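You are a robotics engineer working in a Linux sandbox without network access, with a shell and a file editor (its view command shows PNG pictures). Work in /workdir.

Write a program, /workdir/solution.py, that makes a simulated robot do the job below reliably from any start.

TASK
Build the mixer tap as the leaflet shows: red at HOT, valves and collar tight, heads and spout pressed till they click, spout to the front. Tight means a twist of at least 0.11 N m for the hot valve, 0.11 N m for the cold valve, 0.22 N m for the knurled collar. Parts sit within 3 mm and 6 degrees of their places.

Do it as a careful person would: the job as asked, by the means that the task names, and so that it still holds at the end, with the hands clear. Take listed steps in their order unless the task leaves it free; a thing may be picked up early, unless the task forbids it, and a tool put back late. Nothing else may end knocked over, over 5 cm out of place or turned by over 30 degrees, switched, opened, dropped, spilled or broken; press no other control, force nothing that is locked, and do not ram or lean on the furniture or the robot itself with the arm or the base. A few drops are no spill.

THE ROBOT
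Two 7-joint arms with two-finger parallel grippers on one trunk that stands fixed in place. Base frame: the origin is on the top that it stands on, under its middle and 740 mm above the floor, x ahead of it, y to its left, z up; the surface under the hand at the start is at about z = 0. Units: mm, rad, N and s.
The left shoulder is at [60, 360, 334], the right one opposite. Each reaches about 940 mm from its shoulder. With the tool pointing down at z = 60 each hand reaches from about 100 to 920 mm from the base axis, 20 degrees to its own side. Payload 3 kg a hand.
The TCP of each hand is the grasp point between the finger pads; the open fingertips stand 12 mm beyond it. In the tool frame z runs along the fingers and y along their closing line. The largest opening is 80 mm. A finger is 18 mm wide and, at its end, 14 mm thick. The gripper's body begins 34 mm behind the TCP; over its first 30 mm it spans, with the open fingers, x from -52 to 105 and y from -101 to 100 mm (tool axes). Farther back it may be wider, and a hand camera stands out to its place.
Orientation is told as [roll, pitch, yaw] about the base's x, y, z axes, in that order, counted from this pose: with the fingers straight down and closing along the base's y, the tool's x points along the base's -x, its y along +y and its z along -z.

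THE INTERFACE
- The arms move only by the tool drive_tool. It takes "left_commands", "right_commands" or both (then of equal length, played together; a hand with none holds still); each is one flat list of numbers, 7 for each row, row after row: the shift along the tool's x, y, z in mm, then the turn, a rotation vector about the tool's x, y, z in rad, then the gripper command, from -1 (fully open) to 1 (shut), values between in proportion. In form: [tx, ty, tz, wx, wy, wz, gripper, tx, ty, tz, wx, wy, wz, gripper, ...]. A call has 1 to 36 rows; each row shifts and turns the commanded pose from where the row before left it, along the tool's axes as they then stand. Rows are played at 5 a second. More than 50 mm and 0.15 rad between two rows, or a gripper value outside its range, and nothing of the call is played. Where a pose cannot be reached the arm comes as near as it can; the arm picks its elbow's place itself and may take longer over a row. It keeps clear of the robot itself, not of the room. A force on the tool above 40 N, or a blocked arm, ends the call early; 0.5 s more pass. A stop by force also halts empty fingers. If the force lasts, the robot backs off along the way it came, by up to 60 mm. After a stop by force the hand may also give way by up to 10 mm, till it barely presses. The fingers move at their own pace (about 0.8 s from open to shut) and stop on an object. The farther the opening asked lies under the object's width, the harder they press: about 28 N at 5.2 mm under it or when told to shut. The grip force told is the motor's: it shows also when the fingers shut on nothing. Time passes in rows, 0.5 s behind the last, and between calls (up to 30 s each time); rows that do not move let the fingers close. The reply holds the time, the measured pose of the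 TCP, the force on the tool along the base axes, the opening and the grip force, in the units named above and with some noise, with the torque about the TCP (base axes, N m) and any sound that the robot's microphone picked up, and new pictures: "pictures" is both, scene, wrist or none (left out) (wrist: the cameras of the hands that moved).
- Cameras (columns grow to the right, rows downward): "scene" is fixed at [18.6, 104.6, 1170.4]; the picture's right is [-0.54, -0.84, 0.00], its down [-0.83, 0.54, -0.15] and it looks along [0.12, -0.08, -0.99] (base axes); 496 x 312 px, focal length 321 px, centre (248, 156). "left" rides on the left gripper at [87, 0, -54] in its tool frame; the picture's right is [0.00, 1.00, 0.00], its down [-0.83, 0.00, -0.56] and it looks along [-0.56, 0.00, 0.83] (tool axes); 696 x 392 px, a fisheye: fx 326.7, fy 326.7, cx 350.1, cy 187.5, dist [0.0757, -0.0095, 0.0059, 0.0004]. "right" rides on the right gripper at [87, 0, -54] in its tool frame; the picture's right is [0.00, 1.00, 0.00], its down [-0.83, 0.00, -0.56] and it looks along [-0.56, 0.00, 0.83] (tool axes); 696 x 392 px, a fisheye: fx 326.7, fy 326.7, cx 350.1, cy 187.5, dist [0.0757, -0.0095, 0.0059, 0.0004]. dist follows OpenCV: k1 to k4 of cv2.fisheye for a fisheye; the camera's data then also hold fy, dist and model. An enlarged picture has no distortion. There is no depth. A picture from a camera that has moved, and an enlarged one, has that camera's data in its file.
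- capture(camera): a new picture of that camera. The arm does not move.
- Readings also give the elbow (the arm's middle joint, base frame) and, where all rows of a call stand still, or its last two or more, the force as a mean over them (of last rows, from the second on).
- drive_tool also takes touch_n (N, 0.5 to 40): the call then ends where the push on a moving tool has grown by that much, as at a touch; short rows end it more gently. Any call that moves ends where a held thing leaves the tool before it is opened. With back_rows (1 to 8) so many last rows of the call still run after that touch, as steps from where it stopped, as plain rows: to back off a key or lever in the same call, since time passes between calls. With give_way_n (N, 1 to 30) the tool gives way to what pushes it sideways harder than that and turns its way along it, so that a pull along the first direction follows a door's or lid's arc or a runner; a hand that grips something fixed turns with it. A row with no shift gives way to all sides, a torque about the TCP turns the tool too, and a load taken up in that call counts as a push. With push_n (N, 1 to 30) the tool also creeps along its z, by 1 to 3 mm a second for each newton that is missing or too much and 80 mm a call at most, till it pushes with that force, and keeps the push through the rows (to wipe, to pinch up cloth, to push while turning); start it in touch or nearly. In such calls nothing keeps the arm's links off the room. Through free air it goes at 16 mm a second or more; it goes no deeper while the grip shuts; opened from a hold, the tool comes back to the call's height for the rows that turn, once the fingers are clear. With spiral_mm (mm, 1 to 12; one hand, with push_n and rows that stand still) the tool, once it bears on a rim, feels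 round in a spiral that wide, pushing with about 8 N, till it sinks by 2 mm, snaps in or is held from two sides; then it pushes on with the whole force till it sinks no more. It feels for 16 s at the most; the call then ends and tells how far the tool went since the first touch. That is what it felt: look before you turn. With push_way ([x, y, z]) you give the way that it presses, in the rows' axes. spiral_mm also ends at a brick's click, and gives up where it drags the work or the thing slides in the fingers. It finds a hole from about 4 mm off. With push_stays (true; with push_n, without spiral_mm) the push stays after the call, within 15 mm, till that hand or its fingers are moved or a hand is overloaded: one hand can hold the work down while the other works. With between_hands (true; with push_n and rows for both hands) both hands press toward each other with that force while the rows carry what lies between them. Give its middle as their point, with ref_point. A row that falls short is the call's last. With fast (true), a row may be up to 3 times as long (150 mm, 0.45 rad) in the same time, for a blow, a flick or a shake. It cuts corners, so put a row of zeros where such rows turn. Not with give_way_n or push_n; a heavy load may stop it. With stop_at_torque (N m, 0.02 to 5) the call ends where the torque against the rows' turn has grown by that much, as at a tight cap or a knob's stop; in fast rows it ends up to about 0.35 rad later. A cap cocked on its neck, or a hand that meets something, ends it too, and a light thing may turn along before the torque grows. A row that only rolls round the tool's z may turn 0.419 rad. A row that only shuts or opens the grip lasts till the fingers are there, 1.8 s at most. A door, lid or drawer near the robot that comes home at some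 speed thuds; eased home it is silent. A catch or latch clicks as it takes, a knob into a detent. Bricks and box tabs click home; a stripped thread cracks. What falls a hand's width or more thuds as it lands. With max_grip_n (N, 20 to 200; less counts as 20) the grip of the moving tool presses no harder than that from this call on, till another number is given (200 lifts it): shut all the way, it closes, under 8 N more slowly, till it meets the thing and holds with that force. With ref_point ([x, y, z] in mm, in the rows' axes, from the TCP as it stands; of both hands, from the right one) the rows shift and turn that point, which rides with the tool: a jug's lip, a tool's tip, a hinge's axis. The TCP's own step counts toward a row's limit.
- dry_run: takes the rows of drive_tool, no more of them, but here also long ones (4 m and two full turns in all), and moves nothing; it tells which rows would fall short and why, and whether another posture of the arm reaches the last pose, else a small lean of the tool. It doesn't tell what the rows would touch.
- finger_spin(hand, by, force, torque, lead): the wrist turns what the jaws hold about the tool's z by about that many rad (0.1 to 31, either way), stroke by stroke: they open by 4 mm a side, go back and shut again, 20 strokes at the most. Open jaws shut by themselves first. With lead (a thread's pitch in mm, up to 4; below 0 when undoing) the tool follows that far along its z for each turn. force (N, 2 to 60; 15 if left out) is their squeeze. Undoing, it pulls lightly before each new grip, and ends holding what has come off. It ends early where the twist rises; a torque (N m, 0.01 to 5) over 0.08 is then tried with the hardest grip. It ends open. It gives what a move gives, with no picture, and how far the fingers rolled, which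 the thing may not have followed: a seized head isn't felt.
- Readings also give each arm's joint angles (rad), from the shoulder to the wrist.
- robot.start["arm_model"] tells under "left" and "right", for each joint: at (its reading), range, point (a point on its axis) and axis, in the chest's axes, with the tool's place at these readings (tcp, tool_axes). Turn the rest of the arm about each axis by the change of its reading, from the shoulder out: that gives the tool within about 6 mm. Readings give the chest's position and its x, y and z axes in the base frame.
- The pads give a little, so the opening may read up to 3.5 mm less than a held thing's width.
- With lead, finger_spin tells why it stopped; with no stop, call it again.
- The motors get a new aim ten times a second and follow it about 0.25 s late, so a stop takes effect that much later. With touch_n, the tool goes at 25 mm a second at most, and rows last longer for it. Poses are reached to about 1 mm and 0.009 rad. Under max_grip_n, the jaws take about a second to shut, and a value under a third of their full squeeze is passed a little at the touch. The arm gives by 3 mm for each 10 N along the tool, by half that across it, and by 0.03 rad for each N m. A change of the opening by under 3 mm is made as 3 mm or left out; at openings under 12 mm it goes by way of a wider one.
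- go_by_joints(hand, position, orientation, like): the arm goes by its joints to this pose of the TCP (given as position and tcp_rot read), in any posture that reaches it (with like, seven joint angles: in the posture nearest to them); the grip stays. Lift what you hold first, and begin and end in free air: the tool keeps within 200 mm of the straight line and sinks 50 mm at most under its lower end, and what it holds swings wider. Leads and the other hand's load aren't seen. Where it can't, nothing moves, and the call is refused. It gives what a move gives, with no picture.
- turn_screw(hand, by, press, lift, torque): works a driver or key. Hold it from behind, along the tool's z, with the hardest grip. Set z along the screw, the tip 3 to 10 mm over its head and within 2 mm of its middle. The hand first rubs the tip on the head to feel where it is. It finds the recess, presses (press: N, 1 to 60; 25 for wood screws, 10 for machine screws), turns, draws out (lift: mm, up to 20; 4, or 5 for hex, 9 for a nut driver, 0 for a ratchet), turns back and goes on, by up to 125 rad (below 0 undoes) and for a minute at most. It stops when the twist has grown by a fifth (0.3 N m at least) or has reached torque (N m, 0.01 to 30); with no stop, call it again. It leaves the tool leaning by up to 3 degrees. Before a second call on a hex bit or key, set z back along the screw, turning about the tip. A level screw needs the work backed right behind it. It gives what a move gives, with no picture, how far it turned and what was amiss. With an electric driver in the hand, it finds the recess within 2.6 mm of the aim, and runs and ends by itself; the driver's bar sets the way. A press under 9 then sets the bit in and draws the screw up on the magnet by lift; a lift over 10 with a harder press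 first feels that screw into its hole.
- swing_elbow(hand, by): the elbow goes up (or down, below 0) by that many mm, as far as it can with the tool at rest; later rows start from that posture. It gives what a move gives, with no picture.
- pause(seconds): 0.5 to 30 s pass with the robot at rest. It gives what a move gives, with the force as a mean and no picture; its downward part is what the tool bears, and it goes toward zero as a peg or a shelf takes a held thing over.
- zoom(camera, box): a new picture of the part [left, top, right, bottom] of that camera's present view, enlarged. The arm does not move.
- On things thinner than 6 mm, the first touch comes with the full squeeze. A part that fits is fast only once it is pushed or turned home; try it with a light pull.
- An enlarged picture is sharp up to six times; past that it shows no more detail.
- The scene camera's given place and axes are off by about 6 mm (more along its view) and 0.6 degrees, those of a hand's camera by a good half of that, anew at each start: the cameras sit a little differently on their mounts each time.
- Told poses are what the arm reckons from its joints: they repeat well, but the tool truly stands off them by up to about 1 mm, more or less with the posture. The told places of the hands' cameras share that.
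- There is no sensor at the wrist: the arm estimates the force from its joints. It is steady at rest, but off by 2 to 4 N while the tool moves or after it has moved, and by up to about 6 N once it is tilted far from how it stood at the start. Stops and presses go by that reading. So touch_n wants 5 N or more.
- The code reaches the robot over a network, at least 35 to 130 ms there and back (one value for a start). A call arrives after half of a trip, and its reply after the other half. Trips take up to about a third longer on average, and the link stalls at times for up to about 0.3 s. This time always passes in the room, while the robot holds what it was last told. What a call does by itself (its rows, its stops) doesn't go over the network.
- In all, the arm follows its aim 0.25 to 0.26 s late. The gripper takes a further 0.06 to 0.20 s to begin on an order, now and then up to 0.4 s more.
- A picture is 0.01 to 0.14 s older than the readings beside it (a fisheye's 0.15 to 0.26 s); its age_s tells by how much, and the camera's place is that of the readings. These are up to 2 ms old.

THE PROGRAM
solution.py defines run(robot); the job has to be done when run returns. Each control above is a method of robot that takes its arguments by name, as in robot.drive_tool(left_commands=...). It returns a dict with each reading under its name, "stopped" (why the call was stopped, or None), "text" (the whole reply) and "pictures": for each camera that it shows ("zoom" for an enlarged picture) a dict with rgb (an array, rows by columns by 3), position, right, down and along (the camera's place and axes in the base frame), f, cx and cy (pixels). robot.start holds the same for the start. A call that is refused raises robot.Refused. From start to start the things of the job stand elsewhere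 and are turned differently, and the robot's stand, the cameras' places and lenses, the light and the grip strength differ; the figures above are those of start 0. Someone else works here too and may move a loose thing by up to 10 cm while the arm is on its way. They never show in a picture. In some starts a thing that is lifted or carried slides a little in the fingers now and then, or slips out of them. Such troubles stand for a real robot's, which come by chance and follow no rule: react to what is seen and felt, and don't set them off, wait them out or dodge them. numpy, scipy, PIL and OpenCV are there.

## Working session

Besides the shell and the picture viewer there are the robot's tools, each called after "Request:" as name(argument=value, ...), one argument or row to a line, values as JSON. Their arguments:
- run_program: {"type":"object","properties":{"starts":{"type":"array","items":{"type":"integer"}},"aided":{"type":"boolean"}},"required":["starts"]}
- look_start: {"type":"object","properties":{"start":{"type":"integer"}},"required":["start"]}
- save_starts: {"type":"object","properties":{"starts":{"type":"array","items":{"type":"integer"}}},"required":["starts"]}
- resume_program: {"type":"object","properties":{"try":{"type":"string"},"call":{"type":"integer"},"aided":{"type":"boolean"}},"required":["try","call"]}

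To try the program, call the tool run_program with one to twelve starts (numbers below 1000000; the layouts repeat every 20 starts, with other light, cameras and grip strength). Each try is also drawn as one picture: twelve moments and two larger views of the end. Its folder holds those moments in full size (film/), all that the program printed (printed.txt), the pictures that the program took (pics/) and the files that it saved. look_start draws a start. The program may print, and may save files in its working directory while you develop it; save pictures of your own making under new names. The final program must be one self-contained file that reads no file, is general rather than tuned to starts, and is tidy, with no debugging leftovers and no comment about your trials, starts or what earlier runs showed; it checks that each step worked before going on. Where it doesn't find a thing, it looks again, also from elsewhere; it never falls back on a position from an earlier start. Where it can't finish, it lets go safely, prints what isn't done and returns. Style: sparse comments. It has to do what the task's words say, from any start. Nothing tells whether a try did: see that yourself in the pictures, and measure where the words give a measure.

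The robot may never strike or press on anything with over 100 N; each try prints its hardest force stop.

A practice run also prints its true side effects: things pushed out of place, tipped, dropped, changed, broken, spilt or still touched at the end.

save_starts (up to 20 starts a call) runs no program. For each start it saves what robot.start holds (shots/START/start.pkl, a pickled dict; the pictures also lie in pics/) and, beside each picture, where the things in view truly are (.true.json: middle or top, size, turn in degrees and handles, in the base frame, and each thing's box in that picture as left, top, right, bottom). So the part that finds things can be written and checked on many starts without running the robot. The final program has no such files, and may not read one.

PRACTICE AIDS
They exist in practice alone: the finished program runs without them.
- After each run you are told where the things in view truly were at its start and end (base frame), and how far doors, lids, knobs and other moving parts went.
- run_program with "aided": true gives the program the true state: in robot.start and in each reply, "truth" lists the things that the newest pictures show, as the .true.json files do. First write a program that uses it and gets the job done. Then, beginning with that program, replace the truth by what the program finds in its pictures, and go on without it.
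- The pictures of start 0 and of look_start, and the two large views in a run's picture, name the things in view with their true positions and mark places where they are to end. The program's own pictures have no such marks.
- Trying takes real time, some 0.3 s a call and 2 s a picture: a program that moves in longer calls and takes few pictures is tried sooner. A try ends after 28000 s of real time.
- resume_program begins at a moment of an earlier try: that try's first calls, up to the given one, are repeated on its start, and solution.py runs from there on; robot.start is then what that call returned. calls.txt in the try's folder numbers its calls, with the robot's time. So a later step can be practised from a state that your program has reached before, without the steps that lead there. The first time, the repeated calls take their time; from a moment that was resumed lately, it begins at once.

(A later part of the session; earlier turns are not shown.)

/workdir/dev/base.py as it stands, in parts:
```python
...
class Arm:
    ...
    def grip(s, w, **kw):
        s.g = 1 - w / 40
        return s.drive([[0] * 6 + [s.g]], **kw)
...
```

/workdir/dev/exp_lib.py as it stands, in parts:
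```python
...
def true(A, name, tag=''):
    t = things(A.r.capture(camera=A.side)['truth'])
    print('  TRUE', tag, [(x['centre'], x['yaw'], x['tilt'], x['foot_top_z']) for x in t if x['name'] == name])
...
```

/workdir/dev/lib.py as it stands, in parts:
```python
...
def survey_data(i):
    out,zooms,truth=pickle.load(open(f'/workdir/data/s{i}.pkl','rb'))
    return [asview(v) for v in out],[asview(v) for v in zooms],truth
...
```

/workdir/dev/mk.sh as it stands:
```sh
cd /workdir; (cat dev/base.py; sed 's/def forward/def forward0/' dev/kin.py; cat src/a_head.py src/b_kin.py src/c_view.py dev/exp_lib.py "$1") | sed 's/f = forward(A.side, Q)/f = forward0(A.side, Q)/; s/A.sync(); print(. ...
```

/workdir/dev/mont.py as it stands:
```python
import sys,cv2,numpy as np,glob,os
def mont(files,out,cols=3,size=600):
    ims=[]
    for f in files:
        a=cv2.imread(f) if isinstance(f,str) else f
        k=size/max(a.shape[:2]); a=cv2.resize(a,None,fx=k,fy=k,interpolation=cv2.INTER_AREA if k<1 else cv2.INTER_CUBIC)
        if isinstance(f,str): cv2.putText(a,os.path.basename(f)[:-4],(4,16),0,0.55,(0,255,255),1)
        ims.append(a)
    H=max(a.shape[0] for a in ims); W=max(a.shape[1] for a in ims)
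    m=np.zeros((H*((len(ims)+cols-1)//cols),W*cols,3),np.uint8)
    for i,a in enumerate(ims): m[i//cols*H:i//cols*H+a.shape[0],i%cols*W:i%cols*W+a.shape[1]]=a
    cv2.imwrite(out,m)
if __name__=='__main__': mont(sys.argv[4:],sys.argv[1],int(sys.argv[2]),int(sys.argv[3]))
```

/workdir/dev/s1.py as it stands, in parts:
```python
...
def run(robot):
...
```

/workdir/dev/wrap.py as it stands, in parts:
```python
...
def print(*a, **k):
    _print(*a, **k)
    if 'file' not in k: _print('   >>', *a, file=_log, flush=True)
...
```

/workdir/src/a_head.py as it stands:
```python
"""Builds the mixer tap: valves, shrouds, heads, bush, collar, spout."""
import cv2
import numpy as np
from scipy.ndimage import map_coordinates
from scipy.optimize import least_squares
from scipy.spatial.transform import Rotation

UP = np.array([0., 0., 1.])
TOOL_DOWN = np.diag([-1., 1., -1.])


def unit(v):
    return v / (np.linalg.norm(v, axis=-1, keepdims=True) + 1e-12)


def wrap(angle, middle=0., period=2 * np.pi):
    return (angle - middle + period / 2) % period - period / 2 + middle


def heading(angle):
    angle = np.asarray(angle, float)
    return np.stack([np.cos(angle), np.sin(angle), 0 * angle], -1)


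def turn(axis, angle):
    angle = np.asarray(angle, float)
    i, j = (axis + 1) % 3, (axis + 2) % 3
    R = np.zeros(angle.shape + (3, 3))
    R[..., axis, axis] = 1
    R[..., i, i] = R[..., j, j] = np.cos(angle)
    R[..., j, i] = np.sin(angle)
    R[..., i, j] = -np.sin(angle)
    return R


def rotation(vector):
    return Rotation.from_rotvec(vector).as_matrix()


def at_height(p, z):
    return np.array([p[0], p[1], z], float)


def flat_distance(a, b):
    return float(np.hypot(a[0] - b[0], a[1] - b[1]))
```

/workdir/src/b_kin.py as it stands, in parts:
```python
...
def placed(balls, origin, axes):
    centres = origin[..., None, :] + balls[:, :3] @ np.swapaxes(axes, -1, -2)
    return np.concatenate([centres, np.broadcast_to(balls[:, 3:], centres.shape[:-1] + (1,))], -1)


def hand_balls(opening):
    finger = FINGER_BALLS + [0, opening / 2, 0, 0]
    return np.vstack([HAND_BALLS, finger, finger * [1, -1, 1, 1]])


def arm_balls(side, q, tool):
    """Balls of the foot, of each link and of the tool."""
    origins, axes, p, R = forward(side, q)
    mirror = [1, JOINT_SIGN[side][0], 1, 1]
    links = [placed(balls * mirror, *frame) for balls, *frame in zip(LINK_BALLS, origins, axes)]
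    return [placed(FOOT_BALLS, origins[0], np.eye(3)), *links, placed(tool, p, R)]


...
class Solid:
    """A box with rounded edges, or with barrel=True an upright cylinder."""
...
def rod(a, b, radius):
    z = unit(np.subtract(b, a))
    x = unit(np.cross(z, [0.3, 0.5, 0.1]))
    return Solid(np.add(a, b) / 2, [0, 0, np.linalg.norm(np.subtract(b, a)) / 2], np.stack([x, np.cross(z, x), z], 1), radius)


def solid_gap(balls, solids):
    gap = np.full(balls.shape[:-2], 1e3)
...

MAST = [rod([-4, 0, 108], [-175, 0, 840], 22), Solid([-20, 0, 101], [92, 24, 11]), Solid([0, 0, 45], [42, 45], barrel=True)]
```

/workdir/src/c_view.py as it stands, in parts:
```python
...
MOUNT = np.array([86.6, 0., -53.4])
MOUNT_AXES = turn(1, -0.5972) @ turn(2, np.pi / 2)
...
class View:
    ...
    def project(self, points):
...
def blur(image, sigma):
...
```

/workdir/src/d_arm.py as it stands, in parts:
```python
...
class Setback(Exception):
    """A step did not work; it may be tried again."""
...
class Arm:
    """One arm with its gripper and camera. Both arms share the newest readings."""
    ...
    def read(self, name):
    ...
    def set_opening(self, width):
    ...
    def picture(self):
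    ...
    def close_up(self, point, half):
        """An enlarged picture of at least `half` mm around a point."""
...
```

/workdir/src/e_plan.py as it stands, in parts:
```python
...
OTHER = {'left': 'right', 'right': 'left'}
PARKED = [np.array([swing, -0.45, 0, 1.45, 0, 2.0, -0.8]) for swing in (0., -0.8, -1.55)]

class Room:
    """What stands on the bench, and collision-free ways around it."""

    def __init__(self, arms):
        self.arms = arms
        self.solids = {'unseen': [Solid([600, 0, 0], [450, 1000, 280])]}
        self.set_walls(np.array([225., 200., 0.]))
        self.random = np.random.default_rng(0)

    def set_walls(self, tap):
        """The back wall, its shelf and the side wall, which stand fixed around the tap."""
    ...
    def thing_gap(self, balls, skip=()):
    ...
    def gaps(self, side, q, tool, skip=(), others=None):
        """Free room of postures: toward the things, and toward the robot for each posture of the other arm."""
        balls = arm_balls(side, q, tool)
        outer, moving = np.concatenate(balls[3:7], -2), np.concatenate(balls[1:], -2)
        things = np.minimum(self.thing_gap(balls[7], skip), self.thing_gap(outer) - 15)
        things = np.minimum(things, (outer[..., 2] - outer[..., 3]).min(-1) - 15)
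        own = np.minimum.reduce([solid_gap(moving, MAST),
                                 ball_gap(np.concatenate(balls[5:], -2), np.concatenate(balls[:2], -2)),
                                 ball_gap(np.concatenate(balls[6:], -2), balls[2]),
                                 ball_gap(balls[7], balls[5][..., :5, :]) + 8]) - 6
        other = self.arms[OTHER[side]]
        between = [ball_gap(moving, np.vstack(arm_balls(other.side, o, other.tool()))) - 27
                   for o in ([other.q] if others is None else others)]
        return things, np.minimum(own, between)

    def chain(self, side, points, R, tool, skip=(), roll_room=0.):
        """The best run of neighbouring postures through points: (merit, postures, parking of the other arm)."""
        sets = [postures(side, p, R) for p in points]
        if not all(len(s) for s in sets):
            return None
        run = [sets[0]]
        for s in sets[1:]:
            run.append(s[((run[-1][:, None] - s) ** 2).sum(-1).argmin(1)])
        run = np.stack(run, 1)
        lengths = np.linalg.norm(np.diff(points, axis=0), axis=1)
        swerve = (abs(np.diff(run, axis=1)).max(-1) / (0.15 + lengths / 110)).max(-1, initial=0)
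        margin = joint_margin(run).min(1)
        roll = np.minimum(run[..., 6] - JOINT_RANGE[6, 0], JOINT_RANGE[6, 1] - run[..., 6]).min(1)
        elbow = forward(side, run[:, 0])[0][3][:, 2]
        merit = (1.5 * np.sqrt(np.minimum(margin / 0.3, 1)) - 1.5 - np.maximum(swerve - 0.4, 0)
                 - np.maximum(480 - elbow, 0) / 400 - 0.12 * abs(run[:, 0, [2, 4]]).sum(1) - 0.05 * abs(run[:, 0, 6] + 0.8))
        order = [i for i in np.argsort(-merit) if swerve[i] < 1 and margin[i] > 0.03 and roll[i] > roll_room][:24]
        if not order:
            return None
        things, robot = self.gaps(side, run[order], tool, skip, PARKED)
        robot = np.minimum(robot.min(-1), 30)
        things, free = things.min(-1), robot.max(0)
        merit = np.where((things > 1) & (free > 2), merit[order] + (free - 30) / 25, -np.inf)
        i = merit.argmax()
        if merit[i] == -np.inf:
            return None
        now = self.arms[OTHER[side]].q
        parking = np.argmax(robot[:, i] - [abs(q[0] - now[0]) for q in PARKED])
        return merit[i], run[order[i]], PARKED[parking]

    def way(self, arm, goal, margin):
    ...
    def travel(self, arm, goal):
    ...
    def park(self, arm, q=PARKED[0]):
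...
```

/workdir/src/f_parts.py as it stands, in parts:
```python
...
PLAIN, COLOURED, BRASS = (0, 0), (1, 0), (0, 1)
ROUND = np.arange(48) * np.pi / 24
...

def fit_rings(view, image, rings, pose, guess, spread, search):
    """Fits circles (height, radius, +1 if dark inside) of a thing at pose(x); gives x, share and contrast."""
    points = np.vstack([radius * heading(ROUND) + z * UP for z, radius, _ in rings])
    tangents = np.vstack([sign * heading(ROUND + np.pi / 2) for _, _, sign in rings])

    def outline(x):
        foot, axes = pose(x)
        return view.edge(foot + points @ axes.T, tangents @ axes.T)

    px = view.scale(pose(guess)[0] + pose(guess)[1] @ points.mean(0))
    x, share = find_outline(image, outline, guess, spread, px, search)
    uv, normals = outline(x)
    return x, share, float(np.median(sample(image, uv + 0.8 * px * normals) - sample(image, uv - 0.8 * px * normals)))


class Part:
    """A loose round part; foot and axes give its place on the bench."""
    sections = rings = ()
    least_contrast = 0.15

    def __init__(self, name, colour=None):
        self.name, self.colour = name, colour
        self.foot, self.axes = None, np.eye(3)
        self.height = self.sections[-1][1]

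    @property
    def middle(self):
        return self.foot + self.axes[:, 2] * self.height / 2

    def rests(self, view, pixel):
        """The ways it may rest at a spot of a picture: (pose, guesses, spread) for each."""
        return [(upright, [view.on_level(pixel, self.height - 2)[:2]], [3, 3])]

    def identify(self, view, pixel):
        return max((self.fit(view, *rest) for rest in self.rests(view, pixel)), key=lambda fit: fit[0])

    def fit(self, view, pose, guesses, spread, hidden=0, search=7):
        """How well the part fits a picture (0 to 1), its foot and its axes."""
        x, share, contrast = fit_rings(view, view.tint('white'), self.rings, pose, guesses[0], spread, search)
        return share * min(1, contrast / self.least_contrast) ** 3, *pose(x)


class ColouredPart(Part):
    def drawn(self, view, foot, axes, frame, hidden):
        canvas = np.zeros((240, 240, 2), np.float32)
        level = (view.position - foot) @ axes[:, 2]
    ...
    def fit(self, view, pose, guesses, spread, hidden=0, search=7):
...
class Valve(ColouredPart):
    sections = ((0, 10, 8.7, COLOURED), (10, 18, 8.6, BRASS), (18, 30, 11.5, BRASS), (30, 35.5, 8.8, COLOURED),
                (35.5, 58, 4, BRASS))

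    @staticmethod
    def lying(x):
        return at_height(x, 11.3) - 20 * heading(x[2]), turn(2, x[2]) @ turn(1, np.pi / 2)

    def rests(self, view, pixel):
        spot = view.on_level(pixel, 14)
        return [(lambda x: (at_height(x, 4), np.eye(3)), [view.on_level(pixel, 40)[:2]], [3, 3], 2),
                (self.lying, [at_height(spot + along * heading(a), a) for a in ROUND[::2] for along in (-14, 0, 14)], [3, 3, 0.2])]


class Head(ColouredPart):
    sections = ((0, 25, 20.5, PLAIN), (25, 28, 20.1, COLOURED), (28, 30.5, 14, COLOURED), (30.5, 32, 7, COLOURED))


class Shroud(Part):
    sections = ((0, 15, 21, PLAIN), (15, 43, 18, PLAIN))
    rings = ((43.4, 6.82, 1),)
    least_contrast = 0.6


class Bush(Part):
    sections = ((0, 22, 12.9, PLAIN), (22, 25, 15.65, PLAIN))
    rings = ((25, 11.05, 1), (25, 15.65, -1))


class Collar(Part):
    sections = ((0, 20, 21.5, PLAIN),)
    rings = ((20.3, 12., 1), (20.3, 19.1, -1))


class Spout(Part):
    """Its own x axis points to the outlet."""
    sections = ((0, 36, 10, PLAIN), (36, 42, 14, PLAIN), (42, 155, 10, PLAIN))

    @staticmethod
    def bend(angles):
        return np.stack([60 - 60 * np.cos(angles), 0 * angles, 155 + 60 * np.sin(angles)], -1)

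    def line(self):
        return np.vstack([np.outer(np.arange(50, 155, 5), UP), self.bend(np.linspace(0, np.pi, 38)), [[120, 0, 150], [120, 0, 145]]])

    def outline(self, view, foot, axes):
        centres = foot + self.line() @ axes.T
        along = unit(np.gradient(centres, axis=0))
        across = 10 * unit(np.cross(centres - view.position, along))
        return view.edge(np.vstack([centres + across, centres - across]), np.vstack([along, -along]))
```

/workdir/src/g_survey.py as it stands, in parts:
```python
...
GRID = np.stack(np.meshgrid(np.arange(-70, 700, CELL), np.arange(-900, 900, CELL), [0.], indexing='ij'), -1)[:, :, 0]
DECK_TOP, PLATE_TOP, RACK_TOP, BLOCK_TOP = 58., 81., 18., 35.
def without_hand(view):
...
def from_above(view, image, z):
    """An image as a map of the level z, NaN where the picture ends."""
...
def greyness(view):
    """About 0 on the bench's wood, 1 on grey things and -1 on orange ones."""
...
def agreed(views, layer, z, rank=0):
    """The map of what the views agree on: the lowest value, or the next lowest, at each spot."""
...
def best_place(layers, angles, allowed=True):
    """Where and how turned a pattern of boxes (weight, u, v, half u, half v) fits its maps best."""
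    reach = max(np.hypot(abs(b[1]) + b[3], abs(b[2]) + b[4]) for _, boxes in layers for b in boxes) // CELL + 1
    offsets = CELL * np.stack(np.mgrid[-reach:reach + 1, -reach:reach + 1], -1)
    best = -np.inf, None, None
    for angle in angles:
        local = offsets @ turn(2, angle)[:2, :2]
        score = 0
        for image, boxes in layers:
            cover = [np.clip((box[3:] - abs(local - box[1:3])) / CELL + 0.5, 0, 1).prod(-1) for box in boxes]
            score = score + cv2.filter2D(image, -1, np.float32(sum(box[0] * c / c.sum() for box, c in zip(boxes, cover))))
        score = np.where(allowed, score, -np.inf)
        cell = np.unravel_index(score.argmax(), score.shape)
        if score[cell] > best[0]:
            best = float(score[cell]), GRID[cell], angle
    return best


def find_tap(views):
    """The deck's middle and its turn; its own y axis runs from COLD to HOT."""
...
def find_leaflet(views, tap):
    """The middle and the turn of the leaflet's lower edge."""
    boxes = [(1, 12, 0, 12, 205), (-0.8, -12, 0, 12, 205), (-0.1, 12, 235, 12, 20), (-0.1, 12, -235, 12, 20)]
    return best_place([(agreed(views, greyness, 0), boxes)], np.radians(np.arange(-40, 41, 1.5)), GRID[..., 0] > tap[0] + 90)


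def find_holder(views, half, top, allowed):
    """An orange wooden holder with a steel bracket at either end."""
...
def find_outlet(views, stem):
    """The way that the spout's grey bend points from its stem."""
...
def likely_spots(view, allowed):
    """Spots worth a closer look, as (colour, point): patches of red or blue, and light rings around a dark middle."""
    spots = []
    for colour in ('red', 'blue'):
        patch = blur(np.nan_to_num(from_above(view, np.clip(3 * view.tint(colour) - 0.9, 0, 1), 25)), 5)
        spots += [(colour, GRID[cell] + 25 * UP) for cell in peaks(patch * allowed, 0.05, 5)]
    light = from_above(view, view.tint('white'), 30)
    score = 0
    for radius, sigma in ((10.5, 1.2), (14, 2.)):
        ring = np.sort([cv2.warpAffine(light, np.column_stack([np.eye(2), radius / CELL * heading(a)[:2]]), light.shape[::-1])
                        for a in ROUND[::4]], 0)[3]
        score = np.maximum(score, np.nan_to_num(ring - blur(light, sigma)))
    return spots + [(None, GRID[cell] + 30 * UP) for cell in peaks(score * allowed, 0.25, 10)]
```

```bash
cd /workdir && python3 - <<'E'
p='src/g_survey.py'; s=open(p).read()
s=s.replace("""                score = score + cv2.filter2D(image, -1, np.float32(sum(box[0] * c / c.sum() for box, c in zip(boxes, cover))))""",
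"""                kernel = np.float32(sum(box[0] * c / c.sum() for box, c in zip(boxes, cover)))
                score = score + cv2.filter2D(image, -1, kernel, borderType=cv2.BORDER_CONSTANT)""")
s=s.replace("""    return best_place([(agreed(views, greyness, 0), boxes)], np.radians(np.arange(-40, 41, 1.5)), GRID[..., 0] > tap[0] + 90)""",
"""    behind = abs(GRID[..., 0] - tap[0] - 240) < 150
    return best_place([(agreed(views, greyness, 0), boxes)], np.radians(np.arange(-40, 41, 1.5)), behind)""")
s=s.replace("""    spots = []
    for colour""","""    allowed = allowed & (blur(np.float32(from_above(view, greyness(view), 25) < 0.45), 14) > 0.33)
    spots = []
    for colour""")
open(p,'w').write(s)

p='src/f_parts.py'; s=open(p).read()
s=s.replace('''    least_contrast = 0.15

''','''    least_contrast = 0.15
    width = grip_height = None

''',1)
s=s.replace('''    def rests(self, view, pixel):
        """The ways''','''    def solids(self):
        return [Solid(self.foot + self.axes[:, 2] * (low + high) / 2, [radius + 0.5, (high - low) / 2], self.axes, barrel=True)
                for low, high, radius, _ in self.sections]

    def balls(self):
        return np.array([[0, 0, (low + high) / 2, np.hypot(radius, (high - low) / 2)] for low, high, radius, _ in self.sections])

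    def grips(self):
        """Groups of tool poses that hold the part alike, as (penalty, poses), the best first."""
        p = self.foot + self.grip_height * UP
        return [(2 * abs(tilt), [(p, turn(2, yaw) @ TOOL_DOWN @ turn(1, tilt)) for yaw in ROUND[::2]])
                for tilt in (0, 0.3, -0.3, 0.6, -0.6, 0.85)]

    def rests(self, view, pixel):
        """The ways''',1)
s=s.replace('''                (35.5, 58, 4, BRASS))
''','''                (35.5, 58, 4, BRASS))
    width, grip_height = 24, 32

    def grips(self):
        axis = self.axes[:, 2]
        if axis[2] > 0.7:
            return super().grips()
        across = turn(2, np.arctan2(axis[1], axis[0])) @ TOOL_DOWN
        spot = self.foot + self.grip_height * axis
        return [(penalty, [(spot + (12 * np.cos(tilt) + 9 * abs(np.sin(tilt)) - 9) * UP, across @ turn(1, tilt))])
                for penalty, tilt in ((0, 0.75), (0.15, 0.6), (0.4, 0.45), (0.7, 0.3))]
''',1)
s=s.replace("(30.5, 32, 7, COLOURED))\n","(30.5, 32, 7, COLOURED))\n    width, grip_height = 42, 19\n")
s=s.replace("    least_contrast = 0.6\n","    least_contrast = 0.6\n    width, grip_height = 38, 30\n")
s=s.replace("(25, 15.65, -1))\n","(25, 15.65, -1))\n    width, grip_height = 31, 29\n")
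s=s.replace("(20.3, 19.1, -1))\n","(20.3, 19.1, -1))\n    width, grip_height = 43, 19\n")
s=s.replace('''    def outline(self, view, foot, axes):''','''    def balls(self):
        centres = np.vstack([np.outer([10, 25, 39], UP), self.line()[::3], [[120, 0, 127]]])
        return np.column_stack([centres, np.full(len(centres), 13.)])

    def solids(self):
        corners = np.vstack([[0, 0, 10], self.bend(np.linspace(0, np.pi, 7)), [120, 0, 125]]) @ self.axes.T + self.foot
        return [rod(a, b, 14) for a, b in zip(corners, corners[1:])]

    def grips(self):
        p = self.foot + self.axes @ self.bend(np.array(0.2))
        return [(penalty, [(p, self.axes @ turn(2, yaw) @ TOOL_DOWN @ turn(1, tilt))])
                for penalty, yaw, tilt in ((0, np.pi, 0.75), (0.1, 0, -0.75))]

    def outline(self, view, foot, axes):''')
s=s.replace("(42, 155, 10, PLAIN))\n","(42, 155, 10, PLAIN))\n    width = 20\n")
s+='''

class Load:
    """A part in the fingers; foot and axes are in the tool frame."""

    def __init__(self, part, p, R):
        self.part = part
        self.foot, self.axes = (part.foot - p) @ R, R.T @ part.axes
        self.least_width = 4

    def balls(self):
        return placed(self.part.balls(), self.foot, self.axes)

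    def tool_pose(self, foot, axes):
        R = axes @ self.axes.T
        return foot - R @ self.foot, R
'''
open(p,'w').write(s)

p='src/e_plan.py'; s=open(p).read()
s=s.replace('''

class Room:''','''Stance = namedtuple('Stance', 'merit arm p R hover posture parking')


class Room:''',1).replace("-1.55)]\nStance","-1.55)]\nStance")
s=s.replace('''        things, robot = self.gaps(side, run[order], tool, skip, PARKED)
''','''        other = self.arms[OTHER[side]]
        parkings = [q for q in PARKED if self.thing_gap(np.vstack(arm_balls(other.side, q, other.tool())[3:])) > 20]
        things, robot = self.gaps(side, run[order], tool, skip, parkings)
''')
s=s.replace('''        now = self.arms[OTHER[side]].q
        parking = np.argmax(robot[:, i] - [abs(q[0] - now[0]) for q in PARKED])
        return merit[i], run[order[i]], PARKED[parking]
''','''        return merit[i], run[order[i]], parkings[np.argmax(robot[:, i] - [abs(q[0] - other.q[0]) for q in parkings])]

    def stance(self, arms, poses, hover_of, opening, skip=(), sweep=0., watched=None):
        """The best of the arms and tool poses to work in, coming straight from hover_of(p, R); or None."""
        tool, options, best = hand_balls(opening), [], None
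        for p, R in poses:
            hover = hover_of(p, R)
            hand = np.vstack([*placed(tool, np.linspace(p, hover, 5), R), *placed(tool, p, R @ turn(2, np.linspace(-sweep, sweep, 9)))])
            gap = float(self.thing_gap(hand, skip))
            if gap > 1.5 and (hand[:, 2] - hand[:, 3]).min() > 0.5 and solid_gap(hand, MAST) > 8:
                hidden = 0 if watched is None else self.hidden_share(hover + R @ MOUNT, watched, skip)
                options.append((0.5 * np.log(min(gap / 12, 1)) - 3 * hidden, p, R, hover))
        for merit, p, R, hover in sorted(options, key=lambda option: -option[0]):
            for arm in arms:
                found = (best is None or merit > best.merit + 0.1) and self.chain(arm.side, [hover, p], R, tool, skip, sweep)
                if found and (best is None or merit + found[0] > best.merit):
                    best = Stance(merit + found[0], arm, p, R, hover, found[1][0], found[2])
        return best

    def hidden_share(self, eye, points, skip):
        lines = np.linspace(points, eye, 25)[1:, :, None]
        return float((self.thing_gap(np.concatenate([lines, 0 * lines[..., :1]], -1), skip).min(0) < 0).mean())

    def take_up(self, stance):
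        self.park(self.arms[OTHER[stance.arm.side]], stance.parking)
        self.travel(stance.arm, stance.posture)
''')
open(p,'w').write(s)
p='src/a_head.py'; s=open(p).read()
s=s.replace('import cv2\n','from collections import namedtuple\n\nimport cv2\n',1)
open(p,'w').write(s)
E
sed -n 1,12p src/e_plan.py
cat > src/h_bench.py <<'E'


# ---------------------------------------------------------------- knowing the bench

LOOK_DOWN = np.array([[0, 1, 0], [1, 0, 0], [0, 0, -1.]]) @ MOUNT_AXES.T
OUTLOOKS = [[(x, side * y, z) for side in (1, -1) for y in ys] for x, ys, z in (
    (290, (110, 330, 540), 520), (210, (10, 190, 520), 480), (380, (30, 230, 450), 480))]


class Bench:
    """Where the tap, its holders and the loose parts are."""

    def __init__(self, room, parts):
        self.room, self.loose = room, list(parts)
        self.centre = self.axes = None

    def on_tap(self, along, z):
        return self.centre + self.axes @ [0, along, z]

    def note(self, part, foot, axes):
        part.foot, part.axes = foot, axes
        self.room.solids[part.name] = part.solids()

    def look_down(self, eye):
        arm = self.room.arms['left' if eye[1] > 0 else 'right']
        stance = self.room.stance([arm], [(eye - LOOK_DOWN @ MOUNT, LOOK_DOWN)], lambda p, R: p, 80)
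        if stance is None:
            return arm, None
        self.room.take_up(stance)
        arm.set_opening(80)
        return arm, without_hand(arm.picture())

    def sightings(self, arm, view, parts):
        near = (abs(GRID[..., 1] - view.position[1]) < 260) & (GRID[..., 0] < 620)
        for colour, point in likely_spots(view, near):
            kinds = {type(part): part for part in parts if part.colour == colour}
            if kinds:
                close = arm.close_up(point, 50)
                score, foot, axes, kind = max(((*part.identify(close, close.project(point)), kind) for kind, part in kinds.items()),
                                              key=lambda fit: fit[0])
                if score > 0.5:
                    yield score - flat_distance(foot, view.position) / 2000, (kind, colour), foot, axes

    def assign(self, parts, sightings):
        """Gives each part its best sighting; tells which parts got none."""
        missing = []
        for part in parts:
            own = [s for s in sightings if s[1] == (type(part), part.colour)]
            if not own:
                missing.append(part)
                continue
            self.note(part, *max(own, key=lambda s: s[0])[2:])
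            sightings = [s for s in sightings if flat_distance(s[2], part.foot) > 18]
        return missing

    def find_fittings(self, views, spout):
        score, centre, angle = find_tap(views)
        if score < 0.55:
            return False
        clear = GRID[..., 0] < centre[0] + 220
        rack = find_holder(views, (25, 57.5), RACK_TOP, clear)
        block = find_holder(views, (30, 30), BLOCK_TOP, clear & (np.linalg.norm(GRID - rack[1], axis=-1) > 90))
        leaflet = find_leaflet(views, centre)
        if min(rack[0], block[0], leaflet[0]) < 0.35:
            return False
        self.set_fittings((centre, angle), rack[1:], block[1:], leaflet[1:])
        self.note(spout, block[1] + 3 * UP, turn(2, find_outlet(views, block[1] + 3 * UP)))
        return True

    def set_fittings(self, tap, rack, block, leaflet):
        def box(place, half_x, half_y, top):
            return Solid(place[0], [half_x, half_y, top], turn(2, place[1]))

        self.centre, self.axes = tap[0], turn(2, tap[1])
        self.room.set_walls(self.centre)
        self.room.solids.pop('unseen', None)
        slope = turn(2, leaflet[1]) @ turn(1, -0.94)
        self.room.solids.update(
            deck=[box(tap, 66, 161, DECK_TOP), box(tap, 30, 120, PLATE_TOP), box(tap, 11, 179, 3)],
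            seats=[Solid(self.on_tap(along, 0), [radius, top], barrel=True) for along, radius, top in
                   ((90, 15, 102), (0, 17, 112), (-90, 15, 102))],
            rack=[box(rack, 26, 59, RACK_TOP), box(rack, 11, 77, 3)],
            block=[box(block, 31, 31, BLOCK_TOP), box(block, 11, 49, 3)],
            leaflet=[Solid(leaflet[0] + slope @ [164, 0, -30], [168, 220, 36], slope)])

    def survey(self):
        spout = next(part for part in self.loose if isinstance(part, Spout))
        parts = [part for part in self.loose if part is not spout]
        views, sightings = [], []
        for outlooks in OUTLOOKS:
            for eye in outlooks:
                arm, view = self.look_down(np.array(eye, float))
                if view is not None:
                    views.append(view)
                    sightings += self.sightings(arm, view, parts)
            missing = self.assign(parts, sightings)
            if (self.centre is not None or self.find_fittings(views, spout)) and not missing:
                return
        if self.centre is None:
            raise Setback('the tap and its holders were not found')
E
cat > dev/fake.py <<'E'
from lib import *
class FakeRobot:
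    Refused=RuntimeError
    def __init__(s,i): s.start=pickle.load(open(f'/workdir/shots/{i}/start.pkl','rb'))
def world(i):
    robot=FakeRobot(i); rd=dict(robot.start); arms={s:Arm(robot,s,rd) for s in OTHER}
    for s in OTHER: rd[s+'_joint angles']=PARKED[0]
    room=Room(arms); V,Z,T=survey_data(i)
    T0=json.load(open(f'/workdir/shots/{i}/pics/000_scene.true.json'))['things']
    lf=[x for x in T0 if x['name']=='leaflet'][0]; la=np.radians(lf['yaw']+90); le=at_height(lf['centre'],0)-96.5*heading(la)
    sp=[x for x in T if 'swan' in x['name']][0]['centre']; tap=np.array([sp[0]-42,sp[1]+250,0.])
    parts=[Valve('hot valve','red'),Valve('cold valve','blue'),Shroud('shroud 1'),Shroud('shroud 2'),Head('hot tap head','red'),Head('cold tap head','blue'),Bush('spout bush'),Collar('knurled collar'),Spout('spout')]
    b=Bench(room,parts); b.set_fittings((tap,0.),(tap+[40,290,0],0.),(tap+[103,-250,0],0.),(le,la))
    sh=[x for x in T if x['name']=='valve shroud']
    for p in parts[:-1]:
        x=sh.pop() if isinstance(p,Shroud) else [x for x in T if x['name']==p.name][0]
        if x['tilt']>45:
            fits=[p.identify(v,v.project(np.array(x['centre']))) for v in Z if v.thing['name']==p.name]
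            _,f,a=max(fits,key=lambda f:f[0]); b.note(p,at_height(x['centre'],11.3)-29*a[:,2],a)
        else: b.note(p,at_height(x['centre'],x['foot_top_z'][0]),np.eye(3))
    b.note(parts[-1],tap+[103,-250,3],turn(2,np.pi))
    return room,b,parts
E
cat > dev/t_plan.py <<'E'
from fake import *
import time
def back(p,R): return p+65*unit(UP-R[:,2])
def above(p,R): return p+65*UP
for i in map(int,sys.argv[1:]):
    room,b,parts=world(i); t=time.time(); out=[]
    goals=[(90,88),(-90,88),(90,81),(-90,81),(90,126),(-90,126),(0,94),(0,99),(0,78)]
    order=list(range(9))
    if parts[0].axes[2,2]<0.5: order[:2]=[1,0]
    for k in order:
        part=parts[k]; g=b.on_tap(*goals[k]); best=None; anyp=None
        for pen,poses in part.grips():
            if best and -pen<best[0]: break
            for arm in room.arms.values():
                rim=part.middle+12*heading(ROUND[::6])+8*UP
                pick=room.stance([arm],poses,back,part.width+14,[part.name],watched=rim)
                if not pick: continue
                anyp=max(anyp or -9,pick.merit-pen)
                load=Load(part,pick.p,pick.R)
                place=room.stance([arm],[load.tool_pose(g,turn(2,a)) for a in ([np.pi] if k==8 else ROUND[::2])],above,part.width+12,[part.name,'seats'])
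                if place and (best is None or pick.merit+place.merit-pen>best[0]): best=(pick.merit+place.merit-pen,arm.side[0],pen)
        b.note(part,g,turn(2,np.pi))
        s='%s%.1f/%.1f'%(best[1],best[0],best[2]) if best else 'RELAY%.1f'%anyp if anyp else 'NONE'
        if k in(0,1,7):
            st=room.stance(room.arms.values(),part.grips()[0][1],above,part.width+12,[part.name,'seats'],sweep=0.8)
            s+='+%s%.1f'%(st.arm.side[0],st.merit) if st else '+NOSPIN'
        out.append('VVSSHHBCP'[k]+s)
    print(i,*out,round(time.time()-t))
E
cd dev; export OMP_NUM_THREADS=1 OPENBLAS_NUM_THREADS=1; python3 t_plan.py $(seq 0 9) > ../tmp/o1 2>&1 & python3 t_plan.py $(seq 10 19) > ../tmp/o2 2>&1; wait; cat ../tmp/o1 ../tmp/o2
```

```text
# ---------------------------------------------------------------- planning

OTHER = {'left': 'right', 'right': 'left'}
PARKED = [np.array([swing, -0.45, 0, 1.45, 0, 2.0, -0.8]) for swing in (0., -0.8, -1.55)]
Stance = namedtuple('Stance', 'merit arm p R hover posture parking')


class Room:
    """What stands on the bench, and collision-free ways around it."""

0 Vr-0.8/0.0+r-0.1 Vl-1.0/0.1+r-0.1 Sl-1.9/1.7 Sr-2.4/1.2 Hr-0.8/0.0 Hl-0.9/0.0 Br-0.6/0.0 CNONE+r-0.7 Pl-0.3/0.0 10
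1 Vl-1.6/0.6+r-0.1 Vl-0.2/0.0+r-0.2 Sl-1.9/1.7 Sl-1.7/1.2 Hr-0.5/0.0 Hl-0.8/0.6 Br-0.2/0.0 Cl-2.8/1.2+r-0.7 Pl-0.2/0.0 8
2 Vr-0.9/0.0+l-0.1 Vl-0.6/0.4+r-0.1 Sl-1.9/1.2 Sr-1.7/1.2 Hr-0.6/0.0 Hr-1.3/0.6 Br-0.8/0.6 Cl-1.4/0.6+r-0.8 Pr-0.4/0.0 11
3 Vl-2.2/1.2+r-0.2 VNONE+r-0.1 Sl-1.9/1.2 Sl-1.7/1.2 Hr-1.0/0.0 Hl-0.6/0.0 Bl-1.9/0.6 CRELAY-2.6+r-0.7 Pl-0.2/0.0 8
4 Vr-0.8/0.0+r-0.1 Vl-0.3/0.0+r-0.1 Sl-1.7/1.2 Sr-1.7/1.2 Hr-1.1/0.6 Hl-0.3/0.0 Br-0.3/0.0 Cl-1.5/0.0+r-0.7 Pl-0.3/0.0 7
5 Vr-0.8/0.0+r-0.1 Vl-0.3/0.0+r-0.1 Sl-1.7/1.2 Sr-2.5/1.7 Hr-0.6/0.0 Hr-1.2/0.6 Bl-0.6/0.0 Cl-0.8/0.0+r-0.7 Pl-0.3/0.0 10
6 Vr-1.4/0.6+r-0.1 Vr-0.8/0.0+r-0.1 Sl-3.4/1.7 Sl-1.7/1.2 Hr-1.0/0.0 Hl-1.6/0.6 Bl-1.2/0.6 Cl-2.0/0.6+r-0.7 Pl-0.3/0.0 13
7 Vr-1.4/0.6+r-0.1 Vr-0.8/0.0+r-0.1 SNONE Sl-1.6/1.2 Hr-0.4/0.0 Hl-0.2/0.0 Br-0.3/0.0 Cr-1.9/0.6+r-0.7 Pl-0.3/0.0 8
8 Vl-0.9/0.0+l-0.1 VNONE+l-0.2 Sl-1.7/1.2 Sl-1.7/1.2 Hr-0.8/0.6 Hr-1.7/1.2 Bl-0.2/0.0 CNONE+l-0.7 Pr-0.3/0.0 8
9 Vl-1.6/0.6+r-0.1 Vl-0.8/0.0+r-0.2 SNONE Sl-1.6/1.2 Hr-0.4/0.0 Hl-0.6/0.0 Bl-2.2/0.6 Cr-1.3/0.0+r-0.7 Pl-0.2/0.0 8
10 Vr-0.6/0.0+r-0.1 VNONE+l-0.1 Sr-1.8/1.2 Sr-1.7/1.2 Hr-0.4/0.0 Hr-1.6/1.2 Br-0.8/0.6 Cl-1.0/0.0+l-0.7 Pr-0.4/0.0 9
11 Vr-0.9/0.0+l-0.1 VNONE+r-0.1 Sr-2.3/1.2 Sl-1.6/1.2 Hr-1.1/0.6 Hr-2.2/0.6 Br-0.2/0.0 Cl-1.2/0.6+r-0.8 Pr-0.4/0.0 10
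12 Vr-1.4/0.6+r-0.1 Vr-0.8/0.0+r-0.1 Sl-1.8/1.2 Sl-1.6/1.2 Hr-1.0/0.0 Hl-1.3/0.0 Br-1.2/0.6 CNONE+r-0.7 Pl-0.3/0.0 13
13 Vl-2.2/1.2+r-0.2 VNONE+r-0.1 Sl-1.9/1.7 Sl-1.6/1.2 Hr-0.8/0.0 Hr-1.4/0.0 Br-0.5/0.0 Cr-1.1/0.6+r-0.7 Pl-0.2/0.0 7
14 Vl-2.2/1.2+r-0.2 VNONE+r-0.1 Sl-2.3/1.7 Sl-2.4/1.2 Hr-0.8/0.0 Hl-0.7/0.0 Bl-1.7/1.2 Cr-1.9/0.6+r-0.7 Pl-0.2/0.0 9
15 Vr-1.4/0.6+r-0.1 VNONE+r-0.1 Sl-1.6/1.2 Sl-1.6/1.2 Hr-0.8/0.0 Hl-1.2/0.6 Br-1.4/0.6 CNONE+r-0.7 Pl-0.3/0.0 11
16 Vr-0.8/0.0+r-0.1 Vl-0.4/0.0+r-0.1 Sr-1.8/1.2 Sr-2.1/1.2 Hr-0.7/0.0 Hl-0.4/0.0 Br-0.3/0.0 Cl-0.9/0.0+r-0.7 Pl-0.3/0.0 10
17 Vr-1.4/0.6+r-0.1 Vr-1.2/0.0+l-0.1 Sl-1.7/1.2 Sl-1.7/1.2 Hr-1.3/0.6 Hl-0.6/0.0 Br-1.4/0.0 Cl-1.8/0.6+r-0.8 Pl-0.3/0.0 12
18 Vl-0.7/0.0+l-0.2 Vr-0.6/0.0+l-0.1 Sr-2.2/1.2 Sr-1.9/1.7 Hr-1.1/0.6 Hr-1.7/1.2 Bl-0.2/0.0 CRELAY-2.2+l-0.7 Pr-0.3/0.0 9
19 Vr-0.9/0.0+l-0.1 VNONE+r-0.1 SRELAY-1.0 Sr-1.9/1.2 Hr-0.9/0.0 Hr-1.8/0.6 Br-0.1/0.0 Cl-3.5/1.2+r-0.8 Pr-0.4/0.0 10
```

```bash
cd /workdir && python3 - <<'E'
p='src/f_parts.py'; s=open(p).read()
s=s.replace("width, grip_height = 38, 30","width, grip_height = 38, 38")
s=s.replace('''        p = self.foot + self.grip_height * UP
        return [(2 * abs(tilt), [(p, turn(2, yaw) @ TOOL_DOWN @ turn(1, tilt)) for yaw in ROUND[::2]])
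                for tilt in (0, 0.3, -0.3, 0.6, -0.6, 0.85)]
''','''        spot = self.foot + self.grip_height * UP
        return [(2 * abs(tilt), [grip(spot, yaw, tilt, self.width + 14) for yaw in ROUND[::2]]) for tilt in (0, 0.3, -0.3, 0.6)]

    def awkward_grips(self):
        """More holds, good enough to move the part to a better spot."""
        return [(abs(tilt) + rise / 10, [grip(self.foot + (self.grip_height + rise) * UP, yaw, tilt, self.width + 9) for yaw in ROUND])
                for rise in (0, 6) for tilt in (0, 0.15, -0.15, 0.3, -0.3, 0.5, -0.5, 0.7, 0.9)]
''')
s=s.replace('''def fit_rings(''','''def grip(spot, yaw, tilt, opening):
    """A tool pose with the fingertips just clear of the bench; a positive tilt raises the camera's side."""
    lowest = 12 * np.cos(tilt) + 9 * abs(np.sin(tilt)) + 2
    return at_height(spot, max(spot[2], lowest)), turn(2, yaw) @ TOOL_DOWN @ turn(1, tilt), opening


def fit_rings(''')
a=s.index("    def grips(self):\n        axis = self.axes"); b=s.index("    @staticmethod\n    def lying")
s=s[:a]+'''    @property
    def bearing(self):
        return np.arctan2(self.axes[1, 2], self.axes[0, 2])

    def grips(self):
        if self.stands:
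            return super().grips()
        spot = self.foot + self.grip_height * self.axes[:, 2]
        return [(penalty, [grip(spot, self.bearing, tilt, 38)]) for penalty, tilt in ((0, 0.75), (0.2, 0.6))]

    def awkward_grips(self):
        if self.stands:
            return super().awkward_grips()
        holds = [(0, 24, 0, 34), (0.2, 5, 0, 27), (0.3, 16, 0, 34), (0.3, 32, 0, 34), (0.5, 29, np.pi / 2, 68)]
        holds += [(0.8, along, skew, 38) for along in (8, 24) for skew in (-0.4, 0.4)] + [(1.2, 49, 0, 18)]
        return [(penalty + abs(tilt), [grip(self.foot + along * self.axes[:, 2], self.bearing + skew + flip, tilt, opening)
                                       for flip in (0, np.pi)])
                for penalty, along, skew, opening in holds for tilt in (0, 0.2, -0.2, 0.4, -0.4, 0.6, 0.75)]

'''+s[b:]
s=s.replace('''    def solids(self):
        return [Solid(self.foot''','''    @property
    def stands(self):
        return self.axes[2, 2] > 0.8

    def solids(self):
        return [Solid(self.foot''',1)
s=s.replace("[(p, self.axes @ turn(2, yaw) @ TOOL_DOWN @ turn(1, tilt))])","[(p, self.axes @ turn(2, yaw) @ TOOL_DOWN @ turn(1, tilt), 44)])")
open(p,'w').write(s)
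p='src/e_plan.py'; s=open(p).read()
s=s.replace("'merit arm p R hover posture parking'","'merit arm p R opening hover posture parking'")
s=s.replace("def stance(self, arms, poses, hover_of, opening, skip=()","def stance(self, arms, grips, hover_of, skip=()")
s=s.replace("""        tool, options, best = hand_balls(opening), [], None
        for p, R in poses:
            hover = hover_of(p, R)""","""        options, best = [], None
        for p, R, opening in grips:
            hover, tool = hover_of(p, R), hand_balls(opening)""")
s=s.replace("- 3 * hidden, p, R, hover))","- 2 * hidden, p, R, opening, hover))")
s=s.replace("""        for merit, p, R, hover in sorted(options, key=lambda option: -option[0]):
""","""        for merit, p, R, opening, hover in sorted(options, key=lambda option: -option[0]):
            tool = hand_balls(opening)
""")
s=s.replace("arm, p, R, hover, found[1][0]","arm, p, R, opening, hover, found[1][0]")
open(p,'w').write(s)
p='src/h_bench.py'; s=open(p).read()
s=s.replace("LOOK_DOWN)], lambda p, R: p, 80)","LOOK_DOWN, 80)], lambda p, R: p)")
open(p,'w').write(s)
E
cat > dev/t_plan.py <<'E'
from fake import *
import time
def back(p,R): return p+65*unit(UP-R[:,2])
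def above(p,R): return p+65*UP
for i in map(int,sys.argv[1:]):
    room,b,parts=world(i); t=time.time(); out=[]
    goals=[(90,88),(-90,88),(90,81),(-90,81),(90,126),(-90,126),(0,94),(0,99),(0,78)]
    order=list(range(9))
    if parts[0].axes[2,2]<0.5: order[:2]=[1,0]
    for k in order:
        part=parts[k]; g=b.on_tap(*goals[k]); best=None; anyp=None
        rim=part.middle+12*heading(ROUND[::6])+8*UP
        for pen,poses in part.grips():
            if best and -pen<best[0]: break
            for arm in room.arms.values():
                pick=room.stance([arm],poses,back,[part.name],watched=rim)
                if not pick: continue
                load=Load(part,pick.p,pick.R)
                place=room.stance([arm],[(*load.tool_pose(g,turn(2,a)),part.width+12) for a in ([np.pi] if k==8 else ROUND[::2])],above,[part.name,'seats'])
                if place and (best is None or pick.merit+place.merit-pen>best[0]): best=(pick.merit+place.merit-pen,arm.side[0],pen)
        if not best or best[0]<-1.6:
            for pen,poses in sorted(part.awkward_grips(),key=lambda g:g[0]):
                if anyp and -pen<anyp[0]: break
                pick=room.stance(room.arms.values(),poses,back,[part.name],watched=rim)
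                if pick and (not anyp or pick.merit-pen>anyp[0]): anyp=(pick.merit-pen,pen,pick.opening,float(room.thing_gap(placed(hand_balls(pick.opening),pick.p,pick.R),[part.name])))
            out.append('VVSSHHBCP'[k]+('%s%.1f/%.1f'%(best[1],best[0],best[2]) if best else '')+(' relay %.1f pen%.1f w%d gap%.0f;'%anyp if anyp else ' NONE;'))
        b.note(part,g,turn(2,np.pi))
    print(i,*out,round(time.time()-t))
E
cd dev; export OMP_NUM_THREADS=1 OPENBLAS_NUM_THREADS=1; python3 t_plan.py $(seq 0 9) > ../tmp/o1 2>&1 & python3 t_plan.py $(seq 10 19) > ../tmp/o2 2>&1; wait; cat ../tmp/o1 ../tmp/o2
```

```text
0 Sl-1.9/1.2 relay -1.0 pen0.9 w47 gap37; C NONE; 13
1 Vl-1.6/0.6 relay -1.1 pen0.5 w33 gap4; Sl-1.8/1.2 relay -0.4 pen0.3 w47 gap49; Cl-2.8/1.2 relay -1.5 pen0.5 w52 gap30; 14
2 V relay -0.2 pen0.0 w34 gap31; 9
3 Vl-2.2/1.2 relay -1.0 pen0.3 w33 gap5; V relay -2.1 pen1.2 w38 gap9; Bl-1.9/0.6 relay -0.8 pen0.7 w40 gap69; C relay -1.7 pen0.5 w52 gap19; 16
4 7
5 9
6 Sr-2.6/0.6 relay -1.3 pen0.1 w47 gap8; Cl-2.0/0.6 relay -1.5 pen0.5 w52 gap27; 20
7 Sr-2.6/0.6 relay -1.6 pen0.3 w47 gap5; Cr-1.9/0.6 relay -1.3 pen0.3 w52 gap12; 17
8 V NONE; Hr-1.7/1.2 relay -0.6 pen0.5 w51 gap18; C NONE; 12
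9 Vl-1.6/0.6 relay -1.1 pen0.5 w33 gap4; S relay -4.6 pen0.8 w47 gap2; Bl-2.2/0.6 relay -1.0 pen0.9 w40 gap15; 17
10 V relay -1.7 pen0.9 w68 gap3; Hr-1.6/1.2 relay -0.7 pen0.1 w51 gap18; 8
11 V relay -1.0 pen0.7 w68 gap10; Hr-2.2/0.6 relay -1.2 pen0.9 w51 gap19; 12
12 C NONE; 11
13 Vl-2.2/1.2 relay -1.0 pen0.3 w33 gap5; V relay -1.5 pen0.4 w34 gap6; Sl-2.4/1.2 relay -1.0 pen0.9 w47 gap32; 14
14 Vl-2.2/1.2 relay -1.0 pen0.3 w33 gap5; V relay -0.7 pen0.2 w34 gap6; Sl-2.9/1.2 relay -1.3 pen0.9 w47 gap13; Bl-1.8/0.6 relay -0.8 pen0.1 w40 gap37; Cr-1.9/0.6 relay -0.8 pen0.1 w52 gap5; 23
15 V relay -1.2 pen1.0 w38 gap10; C relay -1.6 pen0.5 w52 gap13; 9
16 7
17 Cl-1.8/0.6 relay -0.8 pen0.1 w52 gap4; 10
18 Hr-1.7/1.2 relay -0.7 pen0.1 w51 gap20; C relay -1.2 pen0.9 w52 gap25; 12
19 V relay -0.9 pen0.6 w27 gap12; Hr-1.8/0.6 relay -1.3 pen0.3 w51 gap16; Cl-3.5/1.2 relay -1.7 pen0.5 w52 gap7; 16
```

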